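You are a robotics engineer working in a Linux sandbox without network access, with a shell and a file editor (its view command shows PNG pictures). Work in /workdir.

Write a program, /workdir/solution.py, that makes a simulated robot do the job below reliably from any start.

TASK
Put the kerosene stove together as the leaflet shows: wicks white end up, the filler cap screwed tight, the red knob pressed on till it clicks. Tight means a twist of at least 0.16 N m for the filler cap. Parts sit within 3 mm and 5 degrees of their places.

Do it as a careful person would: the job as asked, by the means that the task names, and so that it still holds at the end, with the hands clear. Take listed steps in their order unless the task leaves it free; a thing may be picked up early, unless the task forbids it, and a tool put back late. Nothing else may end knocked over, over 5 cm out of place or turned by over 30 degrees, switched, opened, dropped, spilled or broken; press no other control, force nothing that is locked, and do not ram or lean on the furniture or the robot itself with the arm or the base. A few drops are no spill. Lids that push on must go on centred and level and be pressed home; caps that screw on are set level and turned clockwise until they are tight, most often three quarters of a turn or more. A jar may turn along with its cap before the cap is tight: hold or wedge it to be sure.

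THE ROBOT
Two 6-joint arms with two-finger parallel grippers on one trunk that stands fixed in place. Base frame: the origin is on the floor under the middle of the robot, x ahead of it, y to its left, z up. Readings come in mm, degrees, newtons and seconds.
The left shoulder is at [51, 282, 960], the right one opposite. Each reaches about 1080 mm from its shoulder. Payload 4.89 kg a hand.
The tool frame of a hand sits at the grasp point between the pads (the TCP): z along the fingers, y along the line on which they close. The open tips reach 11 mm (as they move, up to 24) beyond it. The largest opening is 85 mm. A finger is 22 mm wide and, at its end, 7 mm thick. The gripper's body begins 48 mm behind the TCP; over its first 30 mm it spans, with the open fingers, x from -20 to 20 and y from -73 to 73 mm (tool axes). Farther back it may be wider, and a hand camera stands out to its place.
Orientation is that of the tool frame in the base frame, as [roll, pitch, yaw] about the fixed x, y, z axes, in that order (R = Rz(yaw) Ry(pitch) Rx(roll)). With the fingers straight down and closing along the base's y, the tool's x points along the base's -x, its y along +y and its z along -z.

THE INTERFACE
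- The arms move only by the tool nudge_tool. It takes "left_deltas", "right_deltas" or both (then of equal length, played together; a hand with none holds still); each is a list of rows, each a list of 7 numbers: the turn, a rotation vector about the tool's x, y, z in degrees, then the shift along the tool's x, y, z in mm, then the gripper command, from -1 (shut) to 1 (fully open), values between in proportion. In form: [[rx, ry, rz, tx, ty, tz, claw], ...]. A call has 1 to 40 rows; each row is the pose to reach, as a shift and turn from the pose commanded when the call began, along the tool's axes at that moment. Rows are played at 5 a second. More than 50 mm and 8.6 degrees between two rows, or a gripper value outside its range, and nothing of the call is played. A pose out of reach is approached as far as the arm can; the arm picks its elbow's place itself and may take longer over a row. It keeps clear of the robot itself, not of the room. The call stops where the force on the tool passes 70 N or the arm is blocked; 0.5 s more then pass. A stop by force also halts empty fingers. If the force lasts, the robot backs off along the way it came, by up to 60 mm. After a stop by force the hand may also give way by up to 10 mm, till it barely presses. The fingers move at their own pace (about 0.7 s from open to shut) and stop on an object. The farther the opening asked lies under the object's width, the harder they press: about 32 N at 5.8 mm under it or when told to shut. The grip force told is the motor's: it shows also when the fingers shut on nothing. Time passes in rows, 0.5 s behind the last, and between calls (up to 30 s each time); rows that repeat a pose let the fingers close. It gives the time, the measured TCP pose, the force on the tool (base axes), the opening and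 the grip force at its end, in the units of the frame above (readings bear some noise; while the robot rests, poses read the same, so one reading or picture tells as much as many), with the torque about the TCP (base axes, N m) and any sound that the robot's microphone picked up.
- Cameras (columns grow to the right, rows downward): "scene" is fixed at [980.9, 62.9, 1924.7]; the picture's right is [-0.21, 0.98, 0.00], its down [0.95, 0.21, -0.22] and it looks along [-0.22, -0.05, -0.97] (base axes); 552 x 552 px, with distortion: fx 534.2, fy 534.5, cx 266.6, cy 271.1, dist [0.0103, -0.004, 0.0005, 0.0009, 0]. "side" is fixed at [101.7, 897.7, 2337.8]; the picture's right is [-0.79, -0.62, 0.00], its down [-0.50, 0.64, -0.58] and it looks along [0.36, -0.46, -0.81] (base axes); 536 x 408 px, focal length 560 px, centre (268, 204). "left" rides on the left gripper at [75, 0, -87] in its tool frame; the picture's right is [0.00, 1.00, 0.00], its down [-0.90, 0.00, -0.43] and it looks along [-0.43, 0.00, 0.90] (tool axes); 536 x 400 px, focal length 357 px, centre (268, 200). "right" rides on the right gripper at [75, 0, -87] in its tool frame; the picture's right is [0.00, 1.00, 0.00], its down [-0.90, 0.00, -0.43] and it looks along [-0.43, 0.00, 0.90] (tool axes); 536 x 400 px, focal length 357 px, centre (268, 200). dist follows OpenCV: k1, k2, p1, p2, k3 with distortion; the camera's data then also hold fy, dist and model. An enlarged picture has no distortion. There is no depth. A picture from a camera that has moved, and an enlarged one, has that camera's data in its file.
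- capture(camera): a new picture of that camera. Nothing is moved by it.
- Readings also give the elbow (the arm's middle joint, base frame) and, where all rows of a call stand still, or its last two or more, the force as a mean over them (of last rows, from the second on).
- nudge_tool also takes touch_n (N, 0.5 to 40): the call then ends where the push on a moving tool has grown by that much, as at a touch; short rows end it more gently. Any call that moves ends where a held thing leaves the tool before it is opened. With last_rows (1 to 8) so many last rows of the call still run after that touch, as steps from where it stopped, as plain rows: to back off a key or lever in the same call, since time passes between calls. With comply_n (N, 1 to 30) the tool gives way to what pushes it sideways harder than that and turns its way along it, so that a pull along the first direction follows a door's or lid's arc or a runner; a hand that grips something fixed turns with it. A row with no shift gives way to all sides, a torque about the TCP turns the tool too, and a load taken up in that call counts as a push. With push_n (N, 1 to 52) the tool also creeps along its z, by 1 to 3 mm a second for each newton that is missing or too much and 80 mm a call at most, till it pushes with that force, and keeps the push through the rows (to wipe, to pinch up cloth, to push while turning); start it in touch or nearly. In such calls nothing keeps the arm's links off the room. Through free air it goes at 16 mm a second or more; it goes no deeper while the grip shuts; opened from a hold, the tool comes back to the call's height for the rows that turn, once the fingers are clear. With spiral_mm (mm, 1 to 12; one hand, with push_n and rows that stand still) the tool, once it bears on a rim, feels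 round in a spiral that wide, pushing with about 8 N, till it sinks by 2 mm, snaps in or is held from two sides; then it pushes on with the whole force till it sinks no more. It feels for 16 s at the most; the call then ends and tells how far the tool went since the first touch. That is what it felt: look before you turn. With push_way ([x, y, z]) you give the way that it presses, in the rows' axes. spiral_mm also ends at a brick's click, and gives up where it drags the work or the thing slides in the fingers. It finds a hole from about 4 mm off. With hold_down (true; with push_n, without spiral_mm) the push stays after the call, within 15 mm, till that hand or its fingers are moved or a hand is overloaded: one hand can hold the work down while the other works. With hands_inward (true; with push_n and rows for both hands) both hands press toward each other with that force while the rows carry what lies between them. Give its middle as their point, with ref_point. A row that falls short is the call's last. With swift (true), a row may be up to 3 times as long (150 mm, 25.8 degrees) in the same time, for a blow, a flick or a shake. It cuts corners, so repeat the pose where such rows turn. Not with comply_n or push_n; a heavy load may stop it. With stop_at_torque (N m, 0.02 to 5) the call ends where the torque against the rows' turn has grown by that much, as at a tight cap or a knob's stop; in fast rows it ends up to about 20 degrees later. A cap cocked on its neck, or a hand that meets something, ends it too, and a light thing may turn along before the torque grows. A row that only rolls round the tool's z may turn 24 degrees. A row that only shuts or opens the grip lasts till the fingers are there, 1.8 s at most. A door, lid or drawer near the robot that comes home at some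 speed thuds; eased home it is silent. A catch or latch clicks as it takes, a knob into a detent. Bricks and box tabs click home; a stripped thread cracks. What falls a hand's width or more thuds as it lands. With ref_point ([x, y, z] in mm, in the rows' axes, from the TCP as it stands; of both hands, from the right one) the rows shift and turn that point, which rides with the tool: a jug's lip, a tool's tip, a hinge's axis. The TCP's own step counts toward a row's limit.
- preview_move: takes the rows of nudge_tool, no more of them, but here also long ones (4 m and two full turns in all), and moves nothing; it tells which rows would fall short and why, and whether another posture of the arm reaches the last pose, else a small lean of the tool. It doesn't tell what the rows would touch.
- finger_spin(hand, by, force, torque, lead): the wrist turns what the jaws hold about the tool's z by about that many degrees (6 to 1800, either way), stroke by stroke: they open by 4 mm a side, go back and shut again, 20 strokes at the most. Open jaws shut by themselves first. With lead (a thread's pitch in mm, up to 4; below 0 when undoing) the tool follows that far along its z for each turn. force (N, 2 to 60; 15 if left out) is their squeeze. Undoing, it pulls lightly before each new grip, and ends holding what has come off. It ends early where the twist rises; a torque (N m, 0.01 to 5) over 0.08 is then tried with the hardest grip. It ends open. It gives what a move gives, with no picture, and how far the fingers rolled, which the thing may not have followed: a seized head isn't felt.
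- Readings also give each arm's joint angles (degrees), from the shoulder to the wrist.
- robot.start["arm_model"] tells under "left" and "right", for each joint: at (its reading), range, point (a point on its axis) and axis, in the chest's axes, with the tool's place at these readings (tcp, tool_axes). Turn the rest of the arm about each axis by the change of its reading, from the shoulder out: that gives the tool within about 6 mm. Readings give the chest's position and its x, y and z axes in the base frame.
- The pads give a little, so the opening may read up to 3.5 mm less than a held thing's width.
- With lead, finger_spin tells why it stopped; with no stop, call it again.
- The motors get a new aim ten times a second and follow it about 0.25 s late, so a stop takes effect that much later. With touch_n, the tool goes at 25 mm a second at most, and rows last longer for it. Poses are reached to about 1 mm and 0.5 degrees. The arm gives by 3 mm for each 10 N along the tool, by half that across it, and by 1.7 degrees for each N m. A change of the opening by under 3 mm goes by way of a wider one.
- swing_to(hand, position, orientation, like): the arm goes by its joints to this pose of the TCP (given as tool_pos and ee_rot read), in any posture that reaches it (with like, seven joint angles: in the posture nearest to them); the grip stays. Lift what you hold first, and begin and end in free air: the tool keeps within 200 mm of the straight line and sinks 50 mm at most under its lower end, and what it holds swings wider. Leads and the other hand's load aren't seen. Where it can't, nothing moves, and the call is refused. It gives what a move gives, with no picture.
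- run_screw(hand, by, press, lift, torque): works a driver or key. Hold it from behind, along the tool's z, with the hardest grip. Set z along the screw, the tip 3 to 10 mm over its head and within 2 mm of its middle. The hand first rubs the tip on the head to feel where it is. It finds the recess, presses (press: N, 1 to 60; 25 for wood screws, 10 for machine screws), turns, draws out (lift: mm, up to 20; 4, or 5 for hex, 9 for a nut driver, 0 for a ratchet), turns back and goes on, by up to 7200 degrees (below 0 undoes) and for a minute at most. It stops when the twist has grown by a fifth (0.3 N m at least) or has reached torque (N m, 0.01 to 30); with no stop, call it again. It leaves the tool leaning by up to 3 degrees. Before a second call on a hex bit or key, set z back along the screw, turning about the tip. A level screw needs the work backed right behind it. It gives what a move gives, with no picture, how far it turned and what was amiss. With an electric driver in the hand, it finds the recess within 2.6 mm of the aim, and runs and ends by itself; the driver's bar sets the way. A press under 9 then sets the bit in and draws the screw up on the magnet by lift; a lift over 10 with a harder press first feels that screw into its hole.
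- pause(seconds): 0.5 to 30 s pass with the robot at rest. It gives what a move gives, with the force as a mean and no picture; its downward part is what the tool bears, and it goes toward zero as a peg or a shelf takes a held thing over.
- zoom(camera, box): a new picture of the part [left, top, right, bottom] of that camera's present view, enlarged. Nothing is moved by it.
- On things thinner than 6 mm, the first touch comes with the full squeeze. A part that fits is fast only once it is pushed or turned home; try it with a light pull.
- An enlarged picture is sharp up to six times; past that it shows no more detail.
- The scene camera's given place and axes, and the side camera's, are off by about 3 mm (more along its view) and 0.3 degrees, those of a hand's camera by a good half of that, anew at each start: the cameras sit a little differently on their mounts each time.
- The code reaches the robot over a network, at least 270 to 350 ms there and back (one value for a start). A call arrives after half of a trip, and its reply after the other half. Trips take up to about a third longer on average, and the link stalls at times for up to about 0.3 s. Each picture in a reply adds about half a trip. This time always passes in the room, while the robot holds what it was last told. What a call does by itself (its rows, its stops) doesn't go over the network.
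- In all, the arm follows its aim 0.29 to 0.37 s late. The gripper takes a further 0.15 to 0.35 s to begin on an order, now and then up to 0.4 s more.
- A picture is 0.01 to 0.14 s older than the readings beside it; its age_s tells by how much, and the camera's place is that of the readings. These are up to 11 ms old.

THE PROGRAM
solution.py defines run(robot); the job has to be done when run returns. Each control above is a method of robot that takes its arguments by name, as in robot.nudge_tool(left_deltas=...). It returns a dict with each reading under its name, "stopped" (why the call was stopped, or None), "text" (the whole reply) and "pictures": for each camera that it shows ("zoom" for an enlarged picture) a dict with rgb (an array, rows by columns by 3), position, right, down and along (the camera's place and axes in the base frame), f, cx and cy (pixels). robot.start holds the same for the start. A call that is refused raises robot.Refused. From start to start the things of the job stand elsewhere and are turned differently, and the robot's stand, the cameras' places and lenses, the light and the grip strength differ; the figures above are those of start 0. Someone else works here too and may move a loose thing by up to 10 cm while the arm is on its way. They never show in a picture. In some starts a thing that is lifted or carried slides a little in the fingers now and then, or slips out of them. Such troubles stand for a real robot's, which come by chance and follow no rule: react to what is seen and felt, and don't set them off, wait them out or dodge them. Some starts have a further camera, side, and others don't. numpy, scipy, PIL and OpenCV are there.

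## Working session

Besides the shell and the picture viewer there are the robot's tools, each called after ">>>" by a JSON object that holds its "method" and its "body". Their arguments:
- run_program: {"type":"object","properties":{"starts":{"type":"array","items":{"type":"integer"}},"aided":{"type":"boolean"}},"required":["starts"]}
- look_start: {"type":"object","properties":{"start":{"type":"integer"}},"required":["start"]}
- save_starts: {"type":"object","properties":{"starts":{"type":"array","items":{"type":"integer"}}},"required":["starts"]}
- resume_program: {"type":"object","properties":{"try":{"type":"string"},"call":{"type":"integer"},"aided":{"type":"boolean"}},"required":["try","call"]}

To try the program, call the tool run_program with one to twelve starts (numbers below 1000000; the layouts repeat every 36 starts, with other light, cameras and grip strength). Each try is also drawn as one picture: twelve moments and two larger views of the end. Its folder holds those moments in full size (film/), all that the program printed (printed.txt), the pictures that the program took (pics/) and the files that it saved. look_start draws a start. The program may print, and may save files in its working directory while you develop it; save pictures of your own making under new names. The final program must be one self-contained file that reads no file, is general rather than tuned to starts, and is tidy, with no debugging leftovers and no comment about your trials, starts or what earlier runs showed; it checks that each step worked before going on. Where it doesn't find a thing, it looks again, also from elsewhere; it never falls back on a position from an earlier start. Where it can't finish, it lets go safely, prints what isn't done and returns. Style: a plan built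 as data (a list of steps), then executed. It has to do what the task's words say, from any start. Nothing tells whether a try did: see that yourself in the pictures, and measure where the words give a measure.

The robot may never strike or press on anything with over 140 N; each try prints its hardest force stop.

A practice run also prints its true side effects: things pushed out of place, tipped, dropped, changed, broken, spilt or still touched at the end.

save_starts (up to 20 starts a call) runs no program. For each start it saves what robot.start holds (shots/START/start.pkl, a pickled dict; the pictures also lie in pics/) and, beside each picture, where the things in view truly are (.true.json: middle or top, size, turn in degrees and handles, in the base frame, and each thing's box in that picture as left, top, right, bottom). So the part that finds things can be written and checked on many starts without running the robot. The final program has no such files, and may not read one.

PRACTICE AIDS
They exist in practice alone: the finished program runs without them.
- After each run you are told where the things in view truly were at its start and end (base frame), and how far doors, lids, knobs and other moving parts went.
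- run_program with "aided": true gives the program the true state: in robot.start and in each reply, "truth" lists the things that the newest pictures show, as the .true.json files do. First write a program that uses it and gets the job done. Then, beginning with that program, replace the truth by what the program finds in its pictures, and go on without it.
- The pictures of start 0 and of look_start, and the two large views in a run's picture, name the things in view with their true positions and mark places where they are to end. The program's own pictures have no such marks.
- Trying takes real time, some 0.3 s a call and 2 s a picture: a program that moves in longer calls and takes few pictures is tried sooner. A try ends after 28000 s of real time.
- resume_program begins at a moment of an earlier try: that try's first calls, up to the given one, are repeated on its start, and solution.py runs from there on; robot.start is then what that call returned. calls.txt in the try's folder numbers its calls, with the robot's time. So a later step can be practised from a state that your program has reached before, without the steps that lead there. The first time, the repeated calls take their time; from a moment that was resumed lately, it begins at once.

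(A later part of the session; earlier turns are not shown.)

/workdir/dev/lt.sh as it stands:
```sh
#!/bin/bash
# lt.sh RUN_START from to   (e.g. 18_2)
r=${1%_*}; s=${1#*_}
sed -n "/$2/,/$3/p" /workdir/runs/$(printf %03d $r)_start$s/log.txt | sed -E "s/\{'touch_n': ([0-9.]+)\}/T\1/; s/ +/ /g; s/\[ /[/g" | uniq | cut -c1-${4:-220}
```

View /workdir/runs/023_start18/film.png

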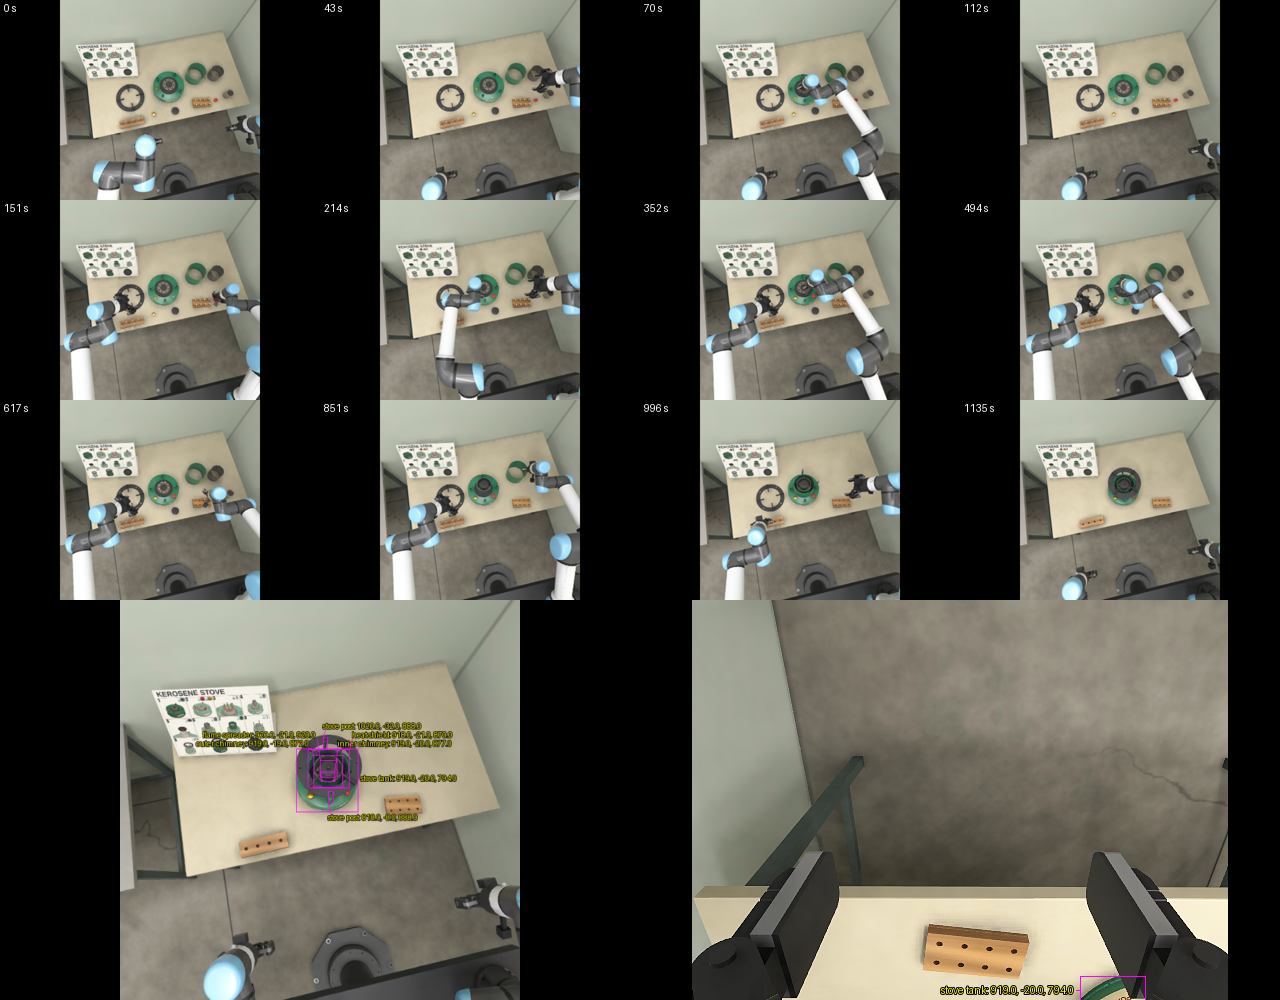

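>>> {"method": "run_program", "body": {"starts": [0,2,4,5,6,7,8,10,11,12,13,15]}}

```text
start 0: the program ran to its end; ended at 1060 s after 454 calls; force stops 0; side effects: none; picture: runs/024_start0/film.png
truly, at the start (base frame, mm): stove tank middle [841.0, 45.0, 794.0], turned -93.0 degrees; wick middle [658.0, -181.0, 766.0], turned -93.0 degrees; wick middle [657.0, -217.0, 766.0], turned -93.0 degrees; wick middle [655.0, -253.0, 766.0], turned -93.0 degrees; wick middle [653.0, -288.0, 766.0], turned -93.0 degrees; wick middle [696.0, -182.0, 766.0], turned -93.0 degrees; wick middle [695.0, -218.0, 766.0], turned -93.0 degrees; wick middle [693.0, -254.0, 766.0], turned -93.0 degrees; wick middle [691.0, -290.0, 766.0], turned -93.0 degrees; inner chimney middle [788.0, -356.0, 777.0], turned 46.0 degrees; outer chimney middle [955.0, -352.0, 787.0], turned -153.0 degrees; heat shield middle [948.0, -183.0, 795.0], turned -88.0 degrees; flame spreader middle [784.0, -260.0, 753.0], turned -93.0 degrees; stove post middle [674.0, 434.0, 818.0], turned -93.0 degrees; stove post middle [672.0, 388.0, 818.0], turned -93.0 degrees; stove post middle [670.0, 342.0, 818.0], turned -93.0 degrees
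truly, at the end (base frame, mm): stove tank middle [805.0, 24.0, 794.0], turned -92.0 degrees; wick middle [768.0, 11.0, 846.0], turned -122.0 degrees; wick middle [789.0, -11.0, 846.0], turned -152.0 degrees; wick middle [818.0, -12.0, 846.0], turned -122.0 degrees; wick middle [841.0, 38.0, 846.0], turned -83.0 degrees; wick middle [820.0, 60.0, 846.0], turned -72.0 degrees; wick middle [791.0, 61.0, 846.0], turned -114.0 degrees; inner chimney middle [805.0, 25.0, 877.0], turned 73.0 degrees; outer chimney middle [805.0, 25.0, 872.0], turned -126.0 degrees; heat shield middle [805.0, 24.0, 870.0], turned -61.0 degrees; flame spreader middle [804.0, 25.0, 920.0], turned -75.0 degrees; stove post middle [735.0, 99.0, 888.0], turned -121.0 degrees; stove post middle [880.0, 93.0, 888.0], turned -114.0 degrees; stove post middle [874.0, -51.0, 888.0], turned -123.0 degrees; stove post middle [730.0, -45.0, 888.0], turned -113.0 degrees; pan support middle [804.0, 23.0, 961.0], turned -92.0 degrees
The stove is put together. #159
END 868s real #159

start 2: the program ran to its end; ended at 985 s after 424 calls; force stops 0; side effects: none; picture: runs/024_start2/film.png
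truly, at the start (base frame, mm): stove tank middle [871.0, -9.0, 794.0], turned -88.0 degrees; wick middle [742.0, -190.0, 766.0], turned -93.0 degrees; wick middle [740.0, -226.0, 766.0], turned -93.0 degrees; wick middle [739.0, -262.0, 766.0], turned -93.0 degrees; wick middle [737.0, -298.0, 766.0], turned -93.0 degrees; wick middle [780.0, -192.0, 766.0], turned -93.0 degrees; wick middle [778.0, -228.0, 766.0], turned -93.0 degrees; wick middle [776.0, -264.0, 766.0], turned -93.0 degrees; wick middle [775.0, -300.0, 766.0], turned -93.0 degrees; inner chimney middle [869.0, -467.0, 777.0], turned 122.0 degrees; outer chimney middle [1066.0, -461.0, 787.0], turned -163.0 degrees; heat shield middle [978.0, -251.0, 795.0], turned -85.0 degrees; flame spreader middle [850.0, -265.0, 753.0], turned -89.0 degrees; stove post middle [723.0, 396.0, 818.0], turned -90.0 degrees; stove post middle [723.0, 350.0, 818.0], turned -90.0 degrees; stove post middle [722.0, 304.0, 818.0], turned -90.0 degrees
truly, at the end (base frame, mm): stove tank middle [817.0, -8.0, 794.0], turned -88.0 degrees; wick middle [781.0, -23.0, 846.0], turned -118.0 degrees; wick middle [803.0, -44.0, 846.0], turned -149.0 degrees; wick middle [833.0, -44.0, 846.0], turned -119.0 degrees; wick middle [854.0, -21.0, 846.0], turned -69.0 degrees; wick middle [767.0, -198.0, 761.0], turned -76.0 degrees; wick middle [781.0, -231.0, 766.0], turned -93.0 degrees; wick middle [779.0, -266.0, 766.0], turned -93.0 degrees; wick middle [777.0, -302.0, 766.0], turned -93.0 degrees; inner chimney middle [869.0, -467.0, 777.0], turned 122.0 degrees; outer chimney middle [1066.0, -461.0, 787.0], turned -163.0 degrees; heat shield middle [978.0, -251.0, 795.0], turned -85.0 degrees; flame spreader middle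 [850.0, -265.0, 753.0], turned -89.0 degrees; stove post middle [723.0, 396.0, 818.0], turned -90.0 degrees; stove post middle [723.0, 350.0, 818.0], turned -90.0 degrees; stove post middle [722.0, 304.0, 818.0], turned -90.0 degrees
put wick 5 in: the wick slipped out of the fingers #68
found wick on wick block [ 779 -192  765] lean 0 to -150  #80
put wick 5 in: the wick slipped out of the fingers #82
found wick on None [ 794 -195  756] lean 91 to 88  #124
put wick 5 in: the wick is not where it was expected #126
found wick on None [ 758 -197  761] lean 90 to -164  #171
put wick 5 in: the fingers did not close on the wick #173
put wick 5 in: the flame spreader seems to have been moved #184
put wick 5 in: the fingers did not close on the wick #195
put wick 5 in: the fingers did not close on the wick #206
Not done: put wick 5 in; put wick 6 in; put wick 7 in; put wick 8 in; set the inner chimney on; set the flame spreader on; set the #206
END 946s real #206

start 4: the program ran to its end; ended at 1619 s after 706 calls; force stops 0; side effects: none; picture: runs/024_start4/film.png
truly, at the start (base frame, mm): stove tank middle [840.0, 18.0, 794.0], turned -62.0 degrees; wick middle [665.0, -204.0, 766.0], turned -84.0 degrees; wick middle [668.0, -240.0, 766.0], turned -84.0 degrees; wick middle [672.0, -276.0, 766.0], turned -84.0 degrees; wick middle [676.0, -312.0, 766.0], turned -84.0 degrees; wick middle [702.0, -200.0, 766.0], turned -84.0 degrees; wick middle [706.0, -236.0, 766.0], turned -84.0 degrees; wick middle [710.0, -272.0, 766.0], turned -84.0 degrees; wick middle [714.0, -308.0, 766.0], turned -84.0 degrees; inner chimney middle [739.0, -402.0, 777.0], turned -102.0 degrees; outer chimney middle [982.0, -447.0, 787.0], turned -111.0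 degrees; heat shield middle [964.0, -269.0, 795.0], turned -78.0 degrees; flame spreader middle [803.0, -308.0, 753.0], turned -109.0 degrees; stove post middle [672.0, 372.0, 818.0], turned -95.0 degrees; stove post middle [668.0, 327.0, 818.0], turned -95.0 degrees; stove post middle [664.0, 281.0, 818.0], turned -95.0 degrees
truly, at the end (base frame, mm): stove tank middle [840.0, 18.0, 794.0], turned -62.0 degrees; wick middle [816.0, -12.0, 846.0], turned -71.0 degrees; wick middle [844.0, -21.0, 846.0], turned -42.0 degrees; wick middle [865.0, 48.0, 846.0], turned -88.0 degrees; wick middle [836.0, 57.0, 846.0], turned -41.0 degrees; inner chimney middle [840.0, 18.0, 877.0], turned -74.0 degrees; outer chimney middle [841.0, 18.0, 872.0], turned -83.0 degrees; heat shield middle [841.0, 18.0, 870.0], turned -59.0 degrees; flame spreader middle [841.0, 18.0, 920.0], turned -91.0 degrees; stove post middle [743.0, 48.0, 888.0], turned -123.0 degrees; stove post middle [871.0, 115.0, 888.0], turned -115.0 degrees; stove post middle [938.0, -13.0, 888.0], turned -123.0 degrees; stove post middle [811.0, -80.0, 888.0], turned -112.0 degrees; pan support middle [840.0, 17.0, 961.0], turned -62.0 degrees; filler cap middle [793.0, 107.0, 826.0], turned 17.0 degrees; wick knob middle [751.0, -29.0, 831.0], turned -158.0 degrees
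put wick 3 in: the wick slipped out of the fingers #51
found wick on None [ 710 -208  760] lean 91 to 62  #75
put wick 3 in: the fingers met something above the wick #77
put wick 3 in: the wick slipped out of the fingers #88
found wick on None [ 710 -215  760] lean 90 to 73  #112
put on None [819.0 -198.0 744.0 lean 90.0 yaw -135.6] #115
put wick 3 in: the wick does not go onto its seat #134
put on None [830.1 -204.7 741.1 lean 76.9 yaw 133.2] #135
put wick 3 in: the fingers met something above the wick #146
The stove is put together. #269
END 1426s real #269

start 5: the program ran to its end; ended at 1165 s after 491 calls; force stops 0; side effects: none; picture: runs/024_start5/film.png
truly, at the start (base frame, mm): stove tank middle [806.0, 94.0, 794.0], turned -92.0 degrees; wick middle [651.0, -131.0, 766.0], turned -89.0 degrees; wick middle [651.0, -167.0, 766.0], turned -89.0 degrees; wick middle [652.0, -203.0, 766.0], turned -89.0 degrees; wick middle [653.0, -239.0, 766.0], turned -89.0 degrees; wick middle [689.0, -130.0, 766.0], turned -89.0 degrees; wick middle [689.0, -166.0, 766.0], turned -89.0 degrees; wick middle [690.0, -202.0, 766.0], turned -89.0 degrees; wick middle [691.0, -238.0, 766.0], turned -89.0 degrees; inner chimney middle [893.0, -408.0, 777.0], turned -177.0 degrees; outer chimney middle [1061.0, -283.0, 787.0], turned 3.0 degrees; heat shield middle [858.0, -144.0, 795.0], turned -74.0 degrees; flame spreader middle [872.0, -296.0, 753.0], turned -19.0 degrees; stove post middle [696.0, 475.0, 818.0], turned -88.0 degrees; stove post middle [697.0, 429.0, 818.0], turned -88.0 degrees; stove post middle [698.0, 383.0, 818.0], turned -88.0 degrees
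truly, at the end (base frame, mm): stove tank middle [768.0, 79.0, 794.0], turned -91.0 degrees; wick middle [732.0, 65.0, 846.0], turned -110.0 degrees; wick middle [752.0, 43.0, 846.0], turned -60.0 degrees; wick middle [782.0, 42.0, 846.0], turned -121.0 degrees; wick middle [804.0, 64.0, 846.0], turned -61.0 degrees; wick middle [804.0, 93.0, 846.0], turned -97.0 degrees; wick middle [783.0, 114.0, 846.0], turned -47.0 degrees; wick middle [754.0, 115.0, 846.0], turned -112.0 degrees; wick middle [732.0, 94.0, 846.0], turned -21.0 degrees; inner chimney middle [768.0, 78.0, 877.0], turned -138.0 degrees; outer chimney middle [768.0, 80.0, 872.0], turned 3.0 degrees; heat shield middle [767.0, 78.0, 870.0], turned -73.0 degrees; flame spreader middle [768.0, 77.0, 920.0], turned 12.0 degrees; stove post middle [697.0, 152.0, 888.0], turned -115.0 degrees; stove post middle [841.0, 150.0, 888.0], turned -111.0 degrees; stove post middle [839.0, 6.0, 888.0], turned -124.0 degrees
put wick 2 in: the wick is not where it was expected #46
found wick on wick block [ 650 -167  765] lean 1 to 18  #58
The stove is put together. #177
END 942s real #177

start 6: the program ran to its end; ended at 1030 s after 455 calls; force stops 0; side effects: none; picture: runs/024_start6/film.png
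truly, at the start (base frame, mm): stove tank middle [908.0, 39.0, 794.0], turned -91.0 degrees; wick middle [702.0, -187.0, 766.0], turned -85.0 degrees; wick middle [705.0, -223.0, 766.0], turned -85.0 degrees; wick middle [708.0, -259.0, 766.0], turned -85.0 degrees; wick middle [711.0, -295.0, 766.0], turned -85.0 degrees; wick middle [740.0, -184.0, 766.0], turned -85.0 degrees; wick middle [743.0, -220.0, 766.0], turned -85.0 degrees; wick middle [746.0, -256.0, 766.0], turned -85.0 degrees; wick middle [749.0, -292.0, 766.0], turned -85.0 degrees; inner chimney middle [883.0, -417.0, 777.0], turned 173.0 degrees; outer chimney middle [1028.0, -386.0, 787.0], turned 176.0 degrees; heat shield middle [960.0, -182.0, 795.0], turned -90.0 degrees; flame spreader middle [834.0, -199.0, 753.0], turned -104.0 degrees; stove post middle [746.0, 468.0, 818.0], turned -103.0 degrees; stove post middle [736.0, 423.0, 818.0], turned -103.0 degrees; stove post middle [726.0, 378.0, 818.0], turned -103.0 degrees
truly, at the end (base frame, mm): stove tank middle [815.0, 8.0, 794.0], turned -90.0 degrees; wick middle [779.0, -7.0, 846.0], turned -70.0 degrees; wick middle [800.0, -27.0, 846.0], turned -100.0 degrees; wick middle [850.0, 23.0, 846.0], turned -16.0 degrees; wick middle [850.0, -7.0, 846.0], turned -29.0 degrees; wick middle [829.0, 44.0, 846.0], turned -59.0 degrees; inner chimney middle [814.0, 9.0, 877.0], turned -158.0 degrees; outer chimney middle [815.0, 8.0, 872.0], turned -154.0 degrees; heat shield middle [815.0, 7.0, 870.0], turned -60.0 degrees; flame spreader middle [813.0, 9.0, 920.0], turned -93.0 degrees; stove post middle [742.0, 80.0, 888.0], turned -139.0 degrees; stove post middle [887.0, 81.0, 888.0], turned -128.0 degrees; stove post middle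 [887.0, -64.0, 888.0], turned -129.0 degrees; stove post middle [743.0, -64.0, 888.0], turned -130.0 degrees; pan support middle [815.0, 8.0, 961.0], turned -90.0 degrees; filler cap middle [814.0, 109.0, 826.0], turned -66.0 degrees
The stove is put together. #162
END 788s real #162

start 7: the program ran to its end; ended at 1169 s after 508 calls; force stops 0; side effects: none; picture: runs/024_start7/film.png
truly, at the start (base frame, mm): stove tank middle [882.0, 119.0, 794.0], turned -98.0 degrees; wick middle [711.0, -90.0, 766.0], turned -74.0 degrees; wick middle [721.0, -124.0, 766.0], turned -74.0 degrees; wick middle [731.0, -159.0, 766.0], turned -74.0 degrees; wick middle [741.0, -194.0, 766.0], turned -74.0 degrees; wick middle [747.0, -79.0, 766.0], turned -74.0 degrees; wick middle [757.0, -114.0, 766.0], turned -74.0 degrees; wick middle [767.0, -148.0, 766.0], turned -74.0 degrees; wick middle [777.0, -183.0, 766.0], turned -74.0 degrees; inner chimney middle [825.0, -276.0, 777.0], turned -122.0 degrees; outer chimney middle [996.0, -299.0, 787.0], turned -5.0 degrees; heat shield middle [923.0, -130.0, 795.0], turned -100.0 degrees; flame spreader middle [697.0, -307.0, 753.0], turned -77.0 degrees; stove post middle [686.0, 403.0, 818.0], turned -97.0 degrees; stove post middle [681.0, 358.0, 818.0], turned -97.0 degrees; stove post middle [675.0, 312.0, 818.0], turned -97.0 degrees
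truly, at the end (base frame, mm): stove tank middle [784.0, 106.0, 794.0], turned -96.0 degrees; wick middle [747.0, 96.0, 846.0], turned -56.0 degrees; wick middle [766.0, 73.0, 846.0], turned -65.0 degrees; wick middle [803.0, 141.0, 846.0], turned -63.0 degrees; wick middle [822.0, 118.0, 846.0], turned -105.0 degrees; inner chimney middle [784.0, 107.0, 877.0], turned -100.0 degrees; outer chimney middle [785.0, 106.0, 872.0], turned 30.0 degrees; heat shield middle [784.0, 107.0, 870.0], turned -75.0 degrees; flame spreader middle [784.0, 109.0, 920.0], turned -54.0 degrees; stove post middle [721.0, 186.0, 888.0], turned -115.0 degrees; stove post middle [864.0, 170.0, 888.0], turned -107.0 degrees; stove post middle [848.0, 27.0, 888.0], turned -119.0 degrees; stove post middle [705.0, 43.0, 888.0], turned -118.0 degrees; pan support middle [785.0, 107.0, 961.0], turned -6.0 degrees; filler cap middle [796.0, 207.0, 826.0], turned 79.0 degrees; wick knob middle [684.0, 118.0, 831.0], turned -19.0 degrees
set the outer chimney on: the outer chimney slipped out of the fingers #113
The stove is put together. #174
END 965s real #174

start 8: the program ran to its end; ended at 1394 s after 600 calls; force stops 0; side effects: none; picture: runs/024_start8/film.png
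truly, at the start (base frame, mm): stove tank middle [931.0, 171.0, 794.0], turned 179.0 degrees; wick middle [711.0, -140.0, 766.0], turned -64.0 degrees; wick middle [726.0, -173.0, 766.0], turned -64.0 degrees; wick middle [742.0, -205.0, 766.0], turned -64.0 degrees; wick middle [757.0, -237.0, 766.0], turned -64.0 degrees; wick middle [745.0, -124.0, 766.0], turned -64.0 degrees; wick middle [761.0, -156.0, 766.0], turned -64.0 degrees; wick middle [776.0, -189.0, 766.0], turned -64.0 degrees; wick middle [792.0, -221.0, 766.0], turned -64.0 degrees; inner chimney middle [774.0, -318.0, 777.0], turned -68.0 degrees; outer chimney middle [982.0, -316.0, 787.0], turned -152.0 degrees; heat shield middle [989.0, -108.0, 795.0], turned 15.0 degrees; flame spreader middle [679.0, -362.0, 753.0], turned 112.0 degrees; stove post middle [695.0, 557.0, 818.0], turned -94.0 degrees; stove post middle [692.0, 511.0, 818.0], turned -94.0 degrees; stove post middle [688.0, 465.0, 818.0], turned -94.0 degrees
truly, at the end (base frame, mm): stove tank middle [804.0, 52.0, 794.0], turned -136.0 degrees; wick middle [818.0, 17.0, 846.0], turned -14.0 degrees; wick middle [788.0, 17.0, 846.0], turned -49.0 degrees; wick middle [820.0, 89.0, 846.0], turned -87.0 degrees; wick middle [790.0, 89.0, 846.0], turned -46.0 degrees; inner chimney middle [804.0, 53.0, 877.0], turned -54.0 degrees; outer chimney middle [804.0, 53.0, 872.0], turned -129.0 degrees; heat shield middle [804.0, 52.0, 870.0], turned 28.0 degrees; flame spreader middle [804.0, 54.0, 920.0], turned 153.0 degrees; stove post middle [806.0, 155.0, 888.0], turned -125.0 degrees; stove post middle [906.0, 51.0, 888.0], turned -124.0 degrees; stove post middle [803.0, -50.0, 888.0], turned -135.0 degrees; stove post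 middle [702.0, 54.0, 888.0], turned -118.0 degrees; pan support middle [804.0, 52.0, 961.0], turned 134.0 degrees; wick knob middle [734.0, 125.0, 831.0], turned 146.0 degrees; post block middle [690.0, 488.0, 755.0], turned -94.0 degrees
bring the tank within reach: the fingers met something above the tank #20
put wick 2 in: the wick slipped out of the fingers #63
found wick on wick block [ 727 -173  765] lean 11 to -76  #75
set the inner chimney on: the inner chimney slipped out of the fingers #126
set the flame spreader on: the flame spreader slipped out of the fingers #143
lay the pan support on: the pan support slipped out of the fingers #208
lay the pan support on: the pan support is not where it was expected #215
The stove is put together. #227
END 1150s real #227

start 10: the program ran to its end; ended at 1116 s after 473 calls; force stops 0; side effects: none; picture: runs/024_start10/film.png
truly, at the start (base frame, mm): stove tank middle [835.0, -44.0, 794.0], turned -98.0 degrees; wick middle [653.0, -257.0, 766.0], turned -80.0 degrees; wick middle [659.0, -292.0, 766.0], turned -80.0 degrees; wick middle [666.0, -328.0, 766.0], turned -80.0 degrees; wick middle [672.0, -363.0, 766.0], turned -80.0 degrees; wick middle [690.0, -250.0, 766.0], turned -80.0 degrees; wick middle [696.0, -285.0, 766.0], turned -80.0 degrees; wick middle [703.0, -321.0, 766.0], turned -80.0 degrees; wick middle [709.0, -356.0, 766.0], turned -80.0 degrees; inner chimney middle [823.0, -404.0, 777.0], turned 109.0 degrees; outer chimney middle [953.0, -496.0, 787.0], turned -84.0 degrees; heat shield middle [956.0, -304.0, 795.0], turned -91.0 degrees; flame spreader middle [821.0, -245.0, 753.0], turned 164.0 degrees; stove post middle [692.0, 320.0, 818.0], turned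 -89.0 degrees; stove post middle [692.0, 274.0, 818.0], turned -89.0 degrees; stove post middle [693.0, 228.0, 818.0], turned -89.0 degrees
truly, at the end (base frame, mm): stove tank middle [800.0, -33.0, 794.0], turned -99.0 degrees; wick middle [762.0, -42.0, 846.0], turned -18.0 degrees; wick middle [780.0, -66.0, 846.0], turned -67.0 degrees; wick middle [838.0, -23.0, 846.0], turned -19.0 degrees; wick middle [820.0, 0.0, 846.0], turned -68.0 degrees; inner chimney middle [800.0, -34.0, 877.0], turned 141.0 degrees; outer chimney middle [800.0, -32.0, 872.0], turned -61.0 degrees; heat shield middle [801.0, -33.0, 870.0], turned -71.0 degrees; flame spreader middle [801.0, -34.0, 920.0], turned -174.0 degrees; stove post middle [739.0, 49.0, 888.0], turned -108.0 degrees; stove post middle [882.0, 27.0, 888.0], turned -108.0 degrees; stove post middle [860.0, -115.0, 888.0], turned -108.0 degrees; stove post middle [718.0, -93.0, 888.0], turned -108.0 degrees; pan support middle [800.0, -32.0, 961.0], turned 171.0 degrees; filler cap middle [815.0, 67.0, 826.0], turned -73.0 degrees; wick knob middle [700.0, -18.0, 831.0], turned 93.0 degrees
put wick 3 in: the flame spreader seems to have been moved #56
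The stove is put together. #172
END 884s real #172

start 11: the program ran to its end; ended at 1330 s after 539 calls; force stops 0; side effects: none; picture: runs/024_start11/film.png
truly, at the start (base frame, mm): stove tank middle [900.0, 50.0, 794.0], turned -90.0 degrees; wick middle [735.0, -175.0, 766.0], turned -81.0 degrees; wick middle [741.0, -211.0, 766.0], turned -81.0 degrees; wick middle [747.0, -246.0, 766.0], turned -81.0 degrees; wick middle [752.0, -282.0, 766.0], turned -81.0 degrees; wick middle [773.0, -169.0, 766.0], turned -81.0 degrees; wick middle [779.0, -205.0, 766.0], turned -81.0 degrees; wick middle [784.0, -240.0, 766.0], turned -81.0 degrees; wick middle [790.0, -276.0, 766.0], turned -81.0 degrees; inner chimney middle [876.0, -309.0, 777.0], turned -70.0 degrees; outer chimney middle [1019.0, -370.0, 787.0], turned 10.0 degrees; heat shield middle [1046.0, -194.0, 795.0], turned -86.0 degrees; flame spreader middle [721.0, -93.0, 753.0], turned -102.0 degrees; stove post middle [724.0, 407.0, 818.0], turned -95.0 degrees; stove post middle [720.0, 362.0, 818.0], turned -95.0 degrees; stove post middle [716.0, 316.0, 818.0], turned -95.0 degrees
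truly, at the end (base frame, mm): stove tank middle [802.0, 82.0, 794.0], turned -84.0 degrees; wick middle [767.0, 63.0, 846.0], turned -64.0 degrees; wick middle [790.0, 45.0, 846.0], turned -44.0 degrees; wick middle [820.0, 47.0, 846.0], turned -27.0 degrees; wick middle [836.0, 100.0, 846.0], turned -1.0 degrees; wick middle [839.0, 71.0, 846.0], turned -23.0 degrees; wick middle [812.0, 119.0, 846.0], turned -93.0 degrees; wick middle [783.0, 116.0, 846.0], turned -24.0 degrees; wick middle [765.0, 93.0, 846.0], turned -13.0 degrees; inner chimney middle [802.0, 81.0, 877.0], turned -45.0 degrees; outer chimney middle [801.0, 81.0, 872.0], turned 33.0 degrees; heat shield middle [802.0, 81.0, 870.0], turned -84.0 degrees; flame spreader middle [802.0, 81.0, 920.0], turned -87.0 degrees; stove post middle [723.0, 146.0, 888.0], turned -124.0 degrees; stove post middle [867.0, 161.0, 888.0], turned -105.0 degrees; stove post middle [881.0, 17.0, 888.0], turned -115.0 degrees
set the heat shield on: the heat shield is not where it was expected #127
set the heat shield on: the heat shield slipped out of the fingers #127
found heat shield on None [792  80 875] lean 4 to -174  #147
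set the heat shield on: the heat shield slipped out of the fingers #151
found heat shield on tank [802  80 870] lean 0 to 34  #162
The stove is put together. #200
END 1104s real #200

start 12: the program ran to its end; ended at 1080 s after 464 calls; force stops 0; side effects: none; picture: runs/024_start12/film.png
truly, at the start (base frame, mm): stove tank middle [880.0, 42.0, 794.0], turned -87.0 degrees; wick middle [671.0, -151.0, 766.0], turned -79.0 degrees; wick middle [678.0, -186.0, 766.0], turned -79.0 degrees; wick middle [685.0, -222.0, 766.0], turned -79.0 degrees; wick middle [691.0, -257.0, 766.0], turned -79.0 degrees; wick middle [708.0, -144.0, 766.0], turned -79.0 degrees; wick middle [715.0, -179.0, 766.0], turned -79.0 degrees; wick middle [722.0, -214.0, 766.0], turned -79.0 degrees; wick middle [729.0, -250.0, 766.0], turned -79.0 degrees; inner chimney middle [780.0, -467.0, 777.0], turned 101.0 degrees; outer chimney middle [996.0, -366.0, 787.0], turned 79.0 degrees; heat shield middle [910.0, -182.0, 795.0], turned -90.0 degrees; flame spreader middle [811.0, -347.0, 753.0], turned -171.0 degrees; stove post middle [675.0, 470.0, 818.0], turned -93.0 degrees; stove post middle [672.0, 424.0, 818.0], turned -93.0 degrees; stove post middle [670.0, 379.0, 818.0], turned -93.0 degrees
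truly, at the end (base frame, mm): stove tank middle [803.0, 27.0, 794.0], turned -87.0 degrees; wick middle [768.0, 10.0, 846.0], turned -67.0 degrees; wick middle [790.0, -10.0, 846.0], turned -56.0 degrees; wick middle [838.0, 43.0, 846.0], turned -17.0 degrees; wick middle [840.0, 14.0, 846.0], turned -27.0 degrees; wick middle [816.0, 64.0, 846.0], turned -67.0 degrees; inner chimney middle [803.0, 28.0, 877.0], turned 133.0 degrees; outer chimney middle [803.0, 28.0, 872.0], turned 103.0 degrees; heat shield middle [803.0, 27.0, 870.0], turned -87.0 degrees; flame spreader middle [803.0, 28.0, 920.0], turned -148.0 degrees; stove post middle [727.0, 95.0, 888.0], turned -126.0 degrees; stove post middle [871.0, 103.0, 888.0], turned -127.0 degrees; stove post middle [879.0, -41.0, 888.0], turned -117.0 degrees; stove post middle [735.0, -48.0, 888.0], turned -127.0 degrees; pan support middle [804.0, 27.0, 961.0], turned -177.0 degrees; filler cap middle [798.0, 128.0, 826.0], turned 169.0 degrees
The stove is put together. #160
END 863s real #160

start 13: the program ran to its end; ended at 1122 s after 473 calls; force stops 0; side effects: none; picture: runs/024_start13/film.png
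truly, at the start (base frame, mm): stove tank middle [882.0, -5.0, 794.0], turned 88.0 degrees; wick middle [671.0, -136.0, 766.0], turned -85.0 degrees; wick middle [674.0, -172.0, 766.0], turned -85.0 degrees; wick middle [677.0, -208.0, 766.0], turned -85.0 degrees; wick middle [680.0, -244.0, 766.0], turned -85.0 degrees; wick middle [709.0, -133.0, 766.0], turned -85.0 degrees; wick middle [712.0, -169.0, 766.0], turned -85.0 degrees; wick middle [715.0, -205.0, 766.0], turned -85.0 degrees; wick middle [718.0, -241.0, 766.0], turned -85.0 degrees; inner chimney middle [811.0, -462.0, 777.0], turned -78.0 degrees; outer chimney middle [966.0, -455.0, 787.0], turned 175.0 degrees; heat shield middle [989.0, -240.0, 795.0], turned 96.0 degrees; flame spreader middle [845.0, -340.0, 753.0], turned 119.0 degrees; stove post middle [676.0, 383.0, 818.0], turned -93.0 degrees; stove post middle [673.0, 337.0, 818.0], turned -93.0 degrees; stove post middle [671.0, 291.0, 818.0], turned -93.0 degrees
truly, at the end (base frame, mm): stove tank middle [799.0, 33.0, 794.0], turned 89.0 degrees; wick middle [835.0, 47.0, 846.0], turned -70.0 degrees; wick middle [814.0, 68.0, 846.0], turned -57.0 degrees; wick middle [784.0, 69.0, 846.0], turned -111.0 degrees; wick middle [762.0, 18.0, 846.0], turned -31.0 degrees; wick middle [763.0, 48.0, 846.0], turned -112.0 degrees; wick middle [783.0, -3.0, 846.0], turned -60.0 degrees; wick middle [813.0, -3.0, 846.0], turned -122.0 degrees; wick middle [834.0, 17.0, 846.0], turned -31.0 degrees; inner chimney middle [798.0, 33.0, 877.0], turned -53.0 degrees; outer chimney middle [799.0, 32.0, 872.0], turned -155.0 degrees; heat shield middle [799.0, 33.0, 870.0], turned 95.0 degrees; flame spreader middle [798.0, 33.0, 920.0],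 turned 138.0 degrees; stove post middle [870.0, -41.0, 888.0], turned -121.0 degrees; stove post middle [725.0, -39.0, 888.0], turned -131.0 degrees; stove post middle [728.0, 106.0, 888.0], turned -101.0 degrees
The stove is put together. #165
END 853s real #165

start 15: the program ran to its end; ended at 1236 s after 537 calls; force stops 0; side effects: none; picture: runs/024_start15/film.png
truly, at the start (base frame, mm): stove tank middle [864.0, 49.0, 794.0], turned -178.0 degrees; wick middle [659.0, -128.0, 766.0], turned -95.0 degrees; wick middle [655.0, -164.0, 766.0], turned -95.0 degrees; wick middle [652.0, -200.0, 766.0], turned -95.0 degrees; wick middle [649.0, -236.0, 766.0], turned -95.0 degrees; wick middle [696.0, -132.0, 766.0], turned -95.0 degrees; wick middle [693.0, -168.0, 766.0], turned -95.0 degrees; wick middle [690.0, -204.0, 766.0], turned -95.0 degrees; wick middle [686.0, -239.0, 766.0], turned -95.0 degrees; inner chimney middle [792.0, -171.0, 777.0], turned -72.0 degrees; outer chimney middle [1128.0, -305.0, 787.0], turned 146.0 degrees; heat shield middle [960.0, -179.0, 795.0], turned -91.0 degrees; flame spreader middle [782.0, -332.0, 753.0], turned -71.0 degrees; stove post middle [688.0, 504.0, 818.0], turned -93.0 degrees; stove post middle [685.0, 458.0, 818.0], turned -93.0 degrees; stove post middle [683.0, 412.0, 818.0], turned -93.0 degrees
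truly, at the end (base frame, mm): stove tank middle [800.0, 28.0, 794.0], turned -133.0 degrees; wick middle [786.0, -9.0, 846.0], turned -155.0 degrees; wick middle [816.0, -8.0, 846.0], turned -86.0 degrees; wick middle [813.0, 64.0, 846.0], turned -61.0 degrees; wick middle [784.0, 63.0, 846.0], turned -75.0 degrees; inner chimney middle [800.0, 27.0, 877.0], turned -52.0 degrees; outer chimney middle [800.0, 26.0, 872.0], turned 179.0 degrees; heat shield middle [801.0, 28.0, 870.0], turned -82.0 degrees; flame spreader middle [801.0, 26.0, 920.0], turned -54.0 degrees; stove post middle [796.0, 130.0, 888.0], turned -122.0 degrees; stove post middle [902.0, 31.0, 888.0], turned -122.0 degrees; stove post middle [804.0, -74.0, 888.0], turned -124.0 degrees; stove post middle [698.0, 24.0, 888.0], turned -123.0 degrees; pan support middle [800.0, 29.0, 961.0], turned 137.0 degrees; filler cap middle [868.0, 102.0, 826.0], turned -112.0 degrees; wick knob middle [726.0, 96.0, 831.0], turned 133.0 degrees
bring the tank within reach: the fingers met something above the tank #24
screw the filler cap on: the filler cap slipped out of the fingers #51
put on None [937.8 -380.8 740.0 lean 0.0 yaw 0.0] #141
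The stove is put together. #194
END 994s real #194
```

```bash
cd /workdir; python dev/stat.py 24
```

```text
024_start0 32 N spiral(3 in)
024_start10 44 N F14(knob on); F19(knob on); F22(knob on); F26(knob on); !put wick 3 in: the flame spreader seems to have been moved; spiral(8 in)
024_start11 30 N unseen shield on; !set the heat shield on: the heat shield is not where it was expected; left shield on; !set the heat shield on: the heat shield slipped out of the fingers; !found heat shield on None [792  80 875] lean 4 to -174 ; !set the heat shield on: the heat shield slipped out of the fingers; left shield on; !found heat shield on tank [802  80 870] lean 0 to 34 
024_start12 23 N 
024_start13 39 N 
024_start15 39 N !bring the tank within reach: the fingers met something above the tank; left cap on; !screw the filler cap on: the filler cap slipped out of the fingers; spiral(7 in); BIG(inner chimney True slid [ 0.4 -0.4 3.6] turn [-0. 0.6 -0. ]); BIG(outer chimney True slid [-4.9 -1.1 -1.3] turn [-0.7 -4.2 1. ]); BIG(heat shield True slid [-2.7 0.6 0.1] turn [ 0.1 0.2 -0. ])
024_start2 32 N !put wick 5 in: the wick slipped out of the fingers; left 5 in; !found wick on wick block [ 779 -192  765] lean 0 to -150 ; left 5 in; !put wick 5 in: the wick slipped out of the fingers; !found wick on None [ 794 -195  756] lean 91 to 88 ; !put wick 5 in: the wick is not where it was expected; !found wick on None [ 758 -197  761] lean 90 to -164 ; !put wick 5 in: the fingers did not close on the wick; !put wick 5 in: the flame spreader seems to have been moved; !put wick 5 in: the fingers did not close on the wick; !put wick 5 in: the fingers did not close on the wick; !Not done: put wick 5 i
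024_start4 33 N left 3 in; !put wick 3 in: the wick slipped out of the fingers; !found wick on None [ 710 -208  760] lean 91 to 62 ; !put wick 3 in: the fingers met something above the wick; left 3 in; !put wick 3 in: the wick slipped out of the fingers; !found wick on None [ 710 -215  760] lean 90 to 73 ; BIG(wick True slid [ 2.1 -1.3 9.1] turn [-7. -9.2 2.1]); BIG(wick True slid [ 9.1 1. -6.9] turn [ 1.2 -4.8 1. ]); spiral(3 in); F12(3 in); BIG(wick True slid [ 3.9 -1. -0.3] turn [ 0.3 -10.7 -0.3]); spiral(3 in); spiral(3 in); spiral(3 in); F16(3 in); BIG(wick True slid [-0.6 -0.1 1.6] turn [1. 6.1 1.1]); !
024_start5 40 N spiral(cap on); !put wick 2 in: the wick is not where it was expected; !found wick on wick block [ 650 -167  765] lean 1 to 18 ; spiral(4 in)
024_start6 23 N 
024_start7 32 N spiral(cap on); BIG(inner chimney True slid [ 1.9 -0.2 5.6] turn [-0. -1. 0.]); left chimney on; !set the outer chimney on: the outer chimney slipped out of the fingers
024_start8 30 N !bring the tank within reach: the fingers met something above the tank; BIG(filler cap True slid [ 0.2 -0.2 -1.4] turn [-3. 4.2 -0.4]); spiral(cap on); !put wick 2 in: the wick slipped out of the fingers; left 2 in; !found wick on wick block [ 727 -173  765] lean 11 to -76 ; spiral(3 in); left chimney on; !set the inner chimney on: the inner chimney slipped out of the fingers; BIG(inner chimney True slid [ 1.1 -0.1 3.3] turn [ 0. -0.4 -0. ]); left spreader on; !set the flame spreader on: the flame spreader slipped out of the fingers; BIG(outer chimney True slid [-1. -0.6 3.7] turn [-0. -8.8 0.
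SITS max xy,z,lean: {'red knob': [1.0, 0.3, 1.6], 'filler cap': [0.9, 0.9, 1.4], 'wick': [1.7, 0.5, 1.8], 'inner chimney': [1.1, 0.2, 0.5], 'flame spreader': [1.7, 0.7, 1.5], 'outer chimney': [1.4, 0.6, 0.4], 'heat shield': [5.1, 5.4, 4.3], 'post': [2.0, 0.8, 0.6], 'pan support': [1.6, 0.8, 0.1]}
support min/5%: {'tank': (0.0, 0.55), 'red knob': (0.62, 0.7), 'filler cap': (0.49, 0.6), 'wick block': (0.73, 0.89), 'wick': (0.15, 0.46), 'flame spreader': (0.32, 0.56), 'inner chimney': (0.27, 0.69), 'heat shield': (0.0, 0.51), 'outer chimney': (0.12, 0.49), 'post block': (0.9, 0.96), 'post': (0.56, 0.62), 'pan support': (0.11, 0.7)}
```

```bash
cd /workdir; dev/lt.sh 24_2 "== put wick 5" "Not done" 150 | grep -v "see \(heat\|pan\|post\|flame\|outer\|inner\|tank\)" | grep -v " n[0-9]* .*g8[45]" | cut -c1-150 | head -95
```

```text
== put wick 5 in (325s real, call 169)
 170r t430 n8 [778.2 -194.9 905.9] F[-0.6 -0.8 -1.5] g22.5/0 
 see wick block [66] 1.00/38 [759.3 -245.7 740.0 lean 0.0 yaw 87.8]
 see wick [66] 0.74/42 [780.7 -192.5 745.0 lean 0.8 yaw 87.8]
 172r t435 n16 [778.1 -195.8 831.7] F[-0.5 -0.6 -0.3] g22.5/0 T4 
 see wick block [67] 0.94/32 [759.2 -245.5 740.0 lean 0.0 yaw 87.9]
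 see wick [67] 0.83/42 [780.4 -192.1 745.0 lean 1.0 yaw 87.9]
 174r t439 n9 [777.6 -194.3 796.9] F[-0.8 0.5 0.5] g22.5/0 T4 
 175r t441 n2 [777.6 -194.3 797.1] F[0.4 0.1 0. ] g7.5/33 
 GRASP wick right head 48 tilt 9 gap 7.5 hold [4.5 0. 51.8]
 176r t443 n6 [777.4 -194.1 828.6] F[1.2 0.1 -0.5] g7.5/33 T12 
 177r t445 n4 [777.9 -194.2 933.4] F[0.5 -0.4 -0.2] g0.0/18 
put wick 5 in: the wick slipped out of the fingers
 180r t451 n3 [778.2 -195.6 1019.1] F[1. 0. 0.2] g0.0/27 
 181r t454 n15 [400.4 -328.6 1039.7] F[0.4 -0.2 0.7] g0.0/27 
 see wick block [72] 1.00/44 [759.0 -246.1 740.0 lean 0.0 yaw 87.8]
 see wick [77, 78, 79] 0.75/126 [780.0 -192.8 745.0 lean 0.2 yaw 87.8]
found wick on wick block [779 -192 765] lean 0 to -150 
 197r t479 n9 [779.1 -194.9 890.4] F[0.7 -0.9 -0.1] g21.9/0 
 see wick block [80] 0.97/38 [759.0 -245.8 740.0 lean 0.0 yaw 87.8]
 see wick [80] 0.74/42 [780.2 -192.7 745.0 lean 1.7 yaw 87.8]
 199r t484 n13 [776. -195.1 832.8] F[-0.3 -0.2 -0.8] g21.9/0 T4 
 see wick block [81] 0.97/32 [759.1 -245.7 740.0 lean 0.0 yaw 87.8]
 see wick [81] 0.83/42 [780.2 -192.3 745.0 lean 2.1 yaw 87.8]
 201r t488 n9 [776.9 -196.1 796.6] F[0.8 0.4 -0.2] g21.9/0 T4 
 202r t489 n2 [776.9 -196.1 795.7] F[0. -0.2 -0.6] g7.4/33 
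 GRASP wick right head 47 tilt 10 gap 7.4 hold [4.2 0. 51.7]
 203r t492 n6 [776.2 -196.4 827.7] F[0.9 0.5 0.2] g7.4/32 T12 
 204r t494 n4 [777. -195.4 933.7] F[-0.3 -0.9 0.4] g0.0/26 stopped in row 4 (right hand): the held thing left the tool; the commanded pose is now the 
put wick 5 in: the wick slipped out of the fingers
 205r t495 n3 [777.1 -196.7 1018.8] F[0.3 -0.2 0.2] g0.0/26 
 206r t499 n15 [400. -328.5 1041.1] F[0. 0.5 0.9] g0.0/26 
 see wick block [86] 1.00/44 [758.8 -246.1 740.0 lean 0.0 yaw 88.0]
 see wick [91, 92, 93] 0.29/126 [780.0 -191.5 745.0 lean 7.4 yaw 88.1]
 LEAD 94 [833. -240.] 0.59 [753.5 -205.8 744.0 lean 90.0 yaw -24.4]
 LEAD 95 [713. -240.] 0.69 [741.5 -209.8 744.0 lean 90.0 yaw -24.4]
 LEAD 96 [833. -120.] 0.57 [754.0 -182.0 744.0 lean 90.0 yaw 15.4]
 LEAD 97 [713. -120.] 0.62 [728.0 -180.0 819.0 lean 90.0 yaw 15.4]
 LEAD 98 [833. -360.] 0.41 [773.3 -307.4 744.0 lean 90.0 yaw -36.0]
 LEAD 99 [953. -240.] 0.40 [1015.0 -190.0 815.0 lean 0.0 yaw 0.0]
 LEAD 100 [713. -360.] 0.35 [724.0 -321.0 744.0 lean 90.0 yaw -35.1]
 LEAD 101 [953. -120.] 0.37 [897.5 -83.8 744.0 lean 90.0 yaw -24.4]
 LEAD 102 [833. 0.] 0.54 [779.0 6.0 815.0 lean 0.0 yaw 0.0]
 see wick [103, 104, 105] 0.38/154 [752.9 -200.5 761.3 lean 95.0 yaw -82.4]
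 see wick [106, 107, 108] 0.35/152 [752.3 -200.8 762.3 lean 97.1 yaw -150.6]
 see wick [109, 110, 111] 0.35/148 [752.2 -200.5 762.0 lean 97.4 yaw 132.2]
 LEAD 112 [833. -240.] 0.65 [796.0 -213.0 744.0 lean 90.0 yaw -35.1]
 LEAD 113 [713. -240.] 0.64 [755.5 -197.8 744.0 lean 90.0 yaw -24.4]
 LEAD 114 [833. -120.] 0.56 [817.3 -183.4 819.0 lean 90.0 yaw -36.0]
 LEAD 115 [713. -120.] 0.57 [703.9 -75.8 819.0 lean 90.0 yaw 160.9]
 LEAD 116 [833. -360.] 0.41 [794.0 -325.0 819.0 lean 90.0 yaw -35.1]
 LEAD 117 [953. -240.] 0.45 [970.0 -182.0 744.0 lean 90.0 yaw 15.4]
 LEAD 118 [713. -360.] 0.44 [710.0 -327.0 819.0 lean 90.0 yaw -35.1]
 LEAD 119 [953. -120.] 0.42 [908.8 -99.1 819.0 lean 90.0 yaw 56.4]
 LEAD 120 [833. 0.] 0.64 [801.3 -23.4 819.0 lean 90.0 yaw -36.0]
 see wick [121, 122, 123] 0.65/92 [793.8 -216.6 756.7 lean 90.8 yaw -178.5]
found wick on None [794 -195 756] lean 91 to 88 
 274r t656 n24 [800.5 -164.7 900.1] F[1.2 0.5 -0.7] g22.3/0 
 see wick [124] 0.57/58 [793.7 -215.5 763.4 lean 91.5 yaw -175.2]
 see wick [124] 0.60/13 [792.5 -214.7 752.1 lean 98.7 yaw -97.5]
 276r t662 n21 [800. -162. 804.3] F[0. 0.1 0.2] g22.3/0 T4 
 see wick [125] 0.30/8 [794.5 -214.3 751.6 lean 98.6 yaw -98.2]
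 see wick [125] 0.40/55 [794.4 -216.4 766.7 lean 104.0 yaw -129.7]
put wick 5 in: the wick is not where it was expected
 279r t670 n8 [798.2 -161.3 1019.7] F[0.4 -0.1 0.3] g22.3/0 
 280r t674 n18 [398.4 -330.1 1039.1] F[0.6 -0.5 -0.5] g22.3/0 
 see wick block [130] 1.00/44 [758.8 -246.1 740.0 lean 0.0 yaw 88.0]
 see wick [135, 136, 137] 0.17/126 [778.6 -193.5 745.0 lean 9.6 yaw 88.3]
 LEAD 138 [833. -240.] 0.57 [829.3 -237.4 744.0 lean 90.0 yaw -36.0]
 LEAD 139 [713. -240.] 0.69 [741.5 -209.8 744.0 lean 90.0 yaw -24.4]
 LEAD 140 [833. -120.] 0.57 [754.0 -182.0 744.0 lean 90.0 yaw 15.4]
 LEAD 141 [713. -120.] 0.62 [728.0 -180.0 819.0 lean 90.0 yaw 15.4]
 LEAD 142 [833. -360.] 0.42 [773.3 -307.4 744.0 lean 90.0 yaw -36.0]
 LEAD 143 [953. -240.] 0.40 [1015.0 -190.0 815.0 lean 0.0 yaw 0.0]
 LEAD 144 [713. -360.] 0.35 [724.0 -321.0 744.0 lean 90.0 yaw -35.1]
 LEAD 145 [953. -120.] 0.37 [899.5 -81.8 744.0 lean 90.0 yaw -24.4]
 LEAD 146 [953. -360.] 0.37 [927.0 -300.0 740.0 lean 0.0 yaw 0.0]
 see wick [147, 148, 149] 0.37/154 [752.4 -200.9 761.6 lean 95.3 yaw -76.0]
 see wick [150, 151, 152] 0.37/154 [752.4 -200.7 761.0 lean 93.7 yaw -125.6]
 LEAD 156 [833. -240.] 0.67 [796.0 -213.0 744.0 lean 90.0 yaw -35.1]
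 LEAD 157 [713. -240.] 0.65 [755.5 -197.8 744.0 lean 90.0 yaw -24.4]
 LEAD 158 [833. -120.] 0.58 [817.3 -183.4 819.0 lean 90.0 yaw -36.0]
 LEAD 159 [713. -120.] 0.55 [703.9 -75.8 819.0 lean 90.0 yaw 160.9]
 LEAD 160 [833. -360.] 0.44 [794.0 -325.0 819.0 lean 90.0 yaw -35.1]
 LEAD 161 [953. -240.] 0.44 [970.0 -182.0 744.0 lean 90.0 yaw 15.4]
 LEAD 162 [713. -360.] 0.45 [710.0 -327.0 819.0 lean 90.0 yaw -35.1]
 LEAD 163 [953. -120.] 0.45 [904.8 -103.1 819.0 lean 90.0 yaw 56.4]
 LEAD 164 [953. -360.] 0.47 [922.4 -336.0 819.0 lean 90.0 yaw 19.2]
 see wick [168, 169, 170] 0.82/174 [778.6 -191.9 761.3 lean 89.6 yaw 103.6]
found wick on None [758 -197 761] lean 90 to -164 
 355l t846 n24 [709.3 -211.1 874.9] F[-0.1 -0.5 0.2] g22.3/0 
 see wick [171] 0.84/58 [772.6 -193.5 763.6 lean 86.8 yaw 83.3]
 see wick block [171] 0.86/42 [759.6 -245.7 740.0 lean 0.0 yaw 87.8]
 357l t850 n14 [705.6 -213.5 813.7] F[0.2 -0.5 -0.2] g22.3/0 T4 
 see wick [172] 0.48/58 [776.8 -192.2 761.7 lean 87.1 yaw 85.9]
```

```bash
cd /workdir; python dev/lv.py 24_2 "[103,104,105,168,171,172]" 3 1.0; dev/lt.sh 24_2 "357l" "Not done" 150 | grep -v "see \(heat\|pan\|post\|outer\|inner\|tank\)" | grep -v " n[0-9]* .*g8[45]" | head -24
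```

```text
(800, 1608, 3)
 357l t850 n14 [705.6 -213.5 813.7] F[0.2 -0.5 -0.2] g22.3/0 T4 
 see wick [172] 0.48/58 [776.8 -192.2 761.7 lean 87.1 yaw 85.9]
 see wick [172] 0.88/58 [766.1 -195.5 755.4 lean 74.9 yaw 56.2]
 see wick block [172] 0.75/52 [759.4 -245.4 740.0 lean 0.0 yaw 88.0]
 see flame spreader [172] 0.49/65 [850.9 -264.9 740.0 lean 0.0 yaw 0.0]
 359l t855 n9 [727.8 -207.1 787.8] F[-0.2 0.4 -0.1] g22.3/0 T4 
 360l t857 n6 [728.3 -207.2 783.1] F[0.5 0.4 1. ] g22.3/0 T2 TOUCH@6
 361l t858 n2 [728.5 -207.1 783.1] F[0.4 -0.1 0.2] g22.3/0 
 362l t860 n2 [728.2 -207.1 784. ] F[-0.2 0.2 0.5] g0.1/23 
 363l t862 n2 [728.7 -206.2 784.1] F[-0.1 0.2 -0.3] g22.0/0 
 364l t864 n5 [704.4 -213.3 813.7] F[-0.6 -0.1 0.5] g22.0/0 
put wick 5 in: the fingers did not close on the wick
 365l t866 n3 [704.4 -213.2 884. ] F[-0.2 -1. 0.1] g22.0/0 
 366l t872 n24 [398.2 327.6 1041.7] F[-0.6 0. -0.6] g22.0/0 
 see wick block [177] 1.00/44 [758.9 -247.0 740.0 lean 0.0 yaw 88.0]
 see flame spreader [179] 0.88/97 [849.8 -264.9 740.0 lean 0.0 yaw 0.0]
 376l t887 n24 [708. -211.4 885.2] F[0.2 0.9 0.7] g22.0/0 
 see wick [182] 0.35/57 [766.1 -196.5 755.0 lean 73.2 yaw 52.6]
 see wick [182] 0.81/58 [773.3 -194.3 767.0 lean 85.9 yaw 75.9]
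 see wick block [182] 0.93/54 [759.5 -246.8 740.0 lean 0.0 yaw 87.9]
 see flame spreader [182] 0.63/92 [850.2 -264.9 740.0 lean 0.0 yaw 0.0]
 378l t893 n15 [710.3 -212.6 820.8] F[-1. -0.9 0.6] g22.0/0 T4 
 see wick [183] 0.43/58 [787.9 -190.2 763.0 lean 89.2 yaw 100.5]
 see wick [183] 0.86/58 [767.7 -195.9 754.7 lean 72.5 yaw 55.2]
```

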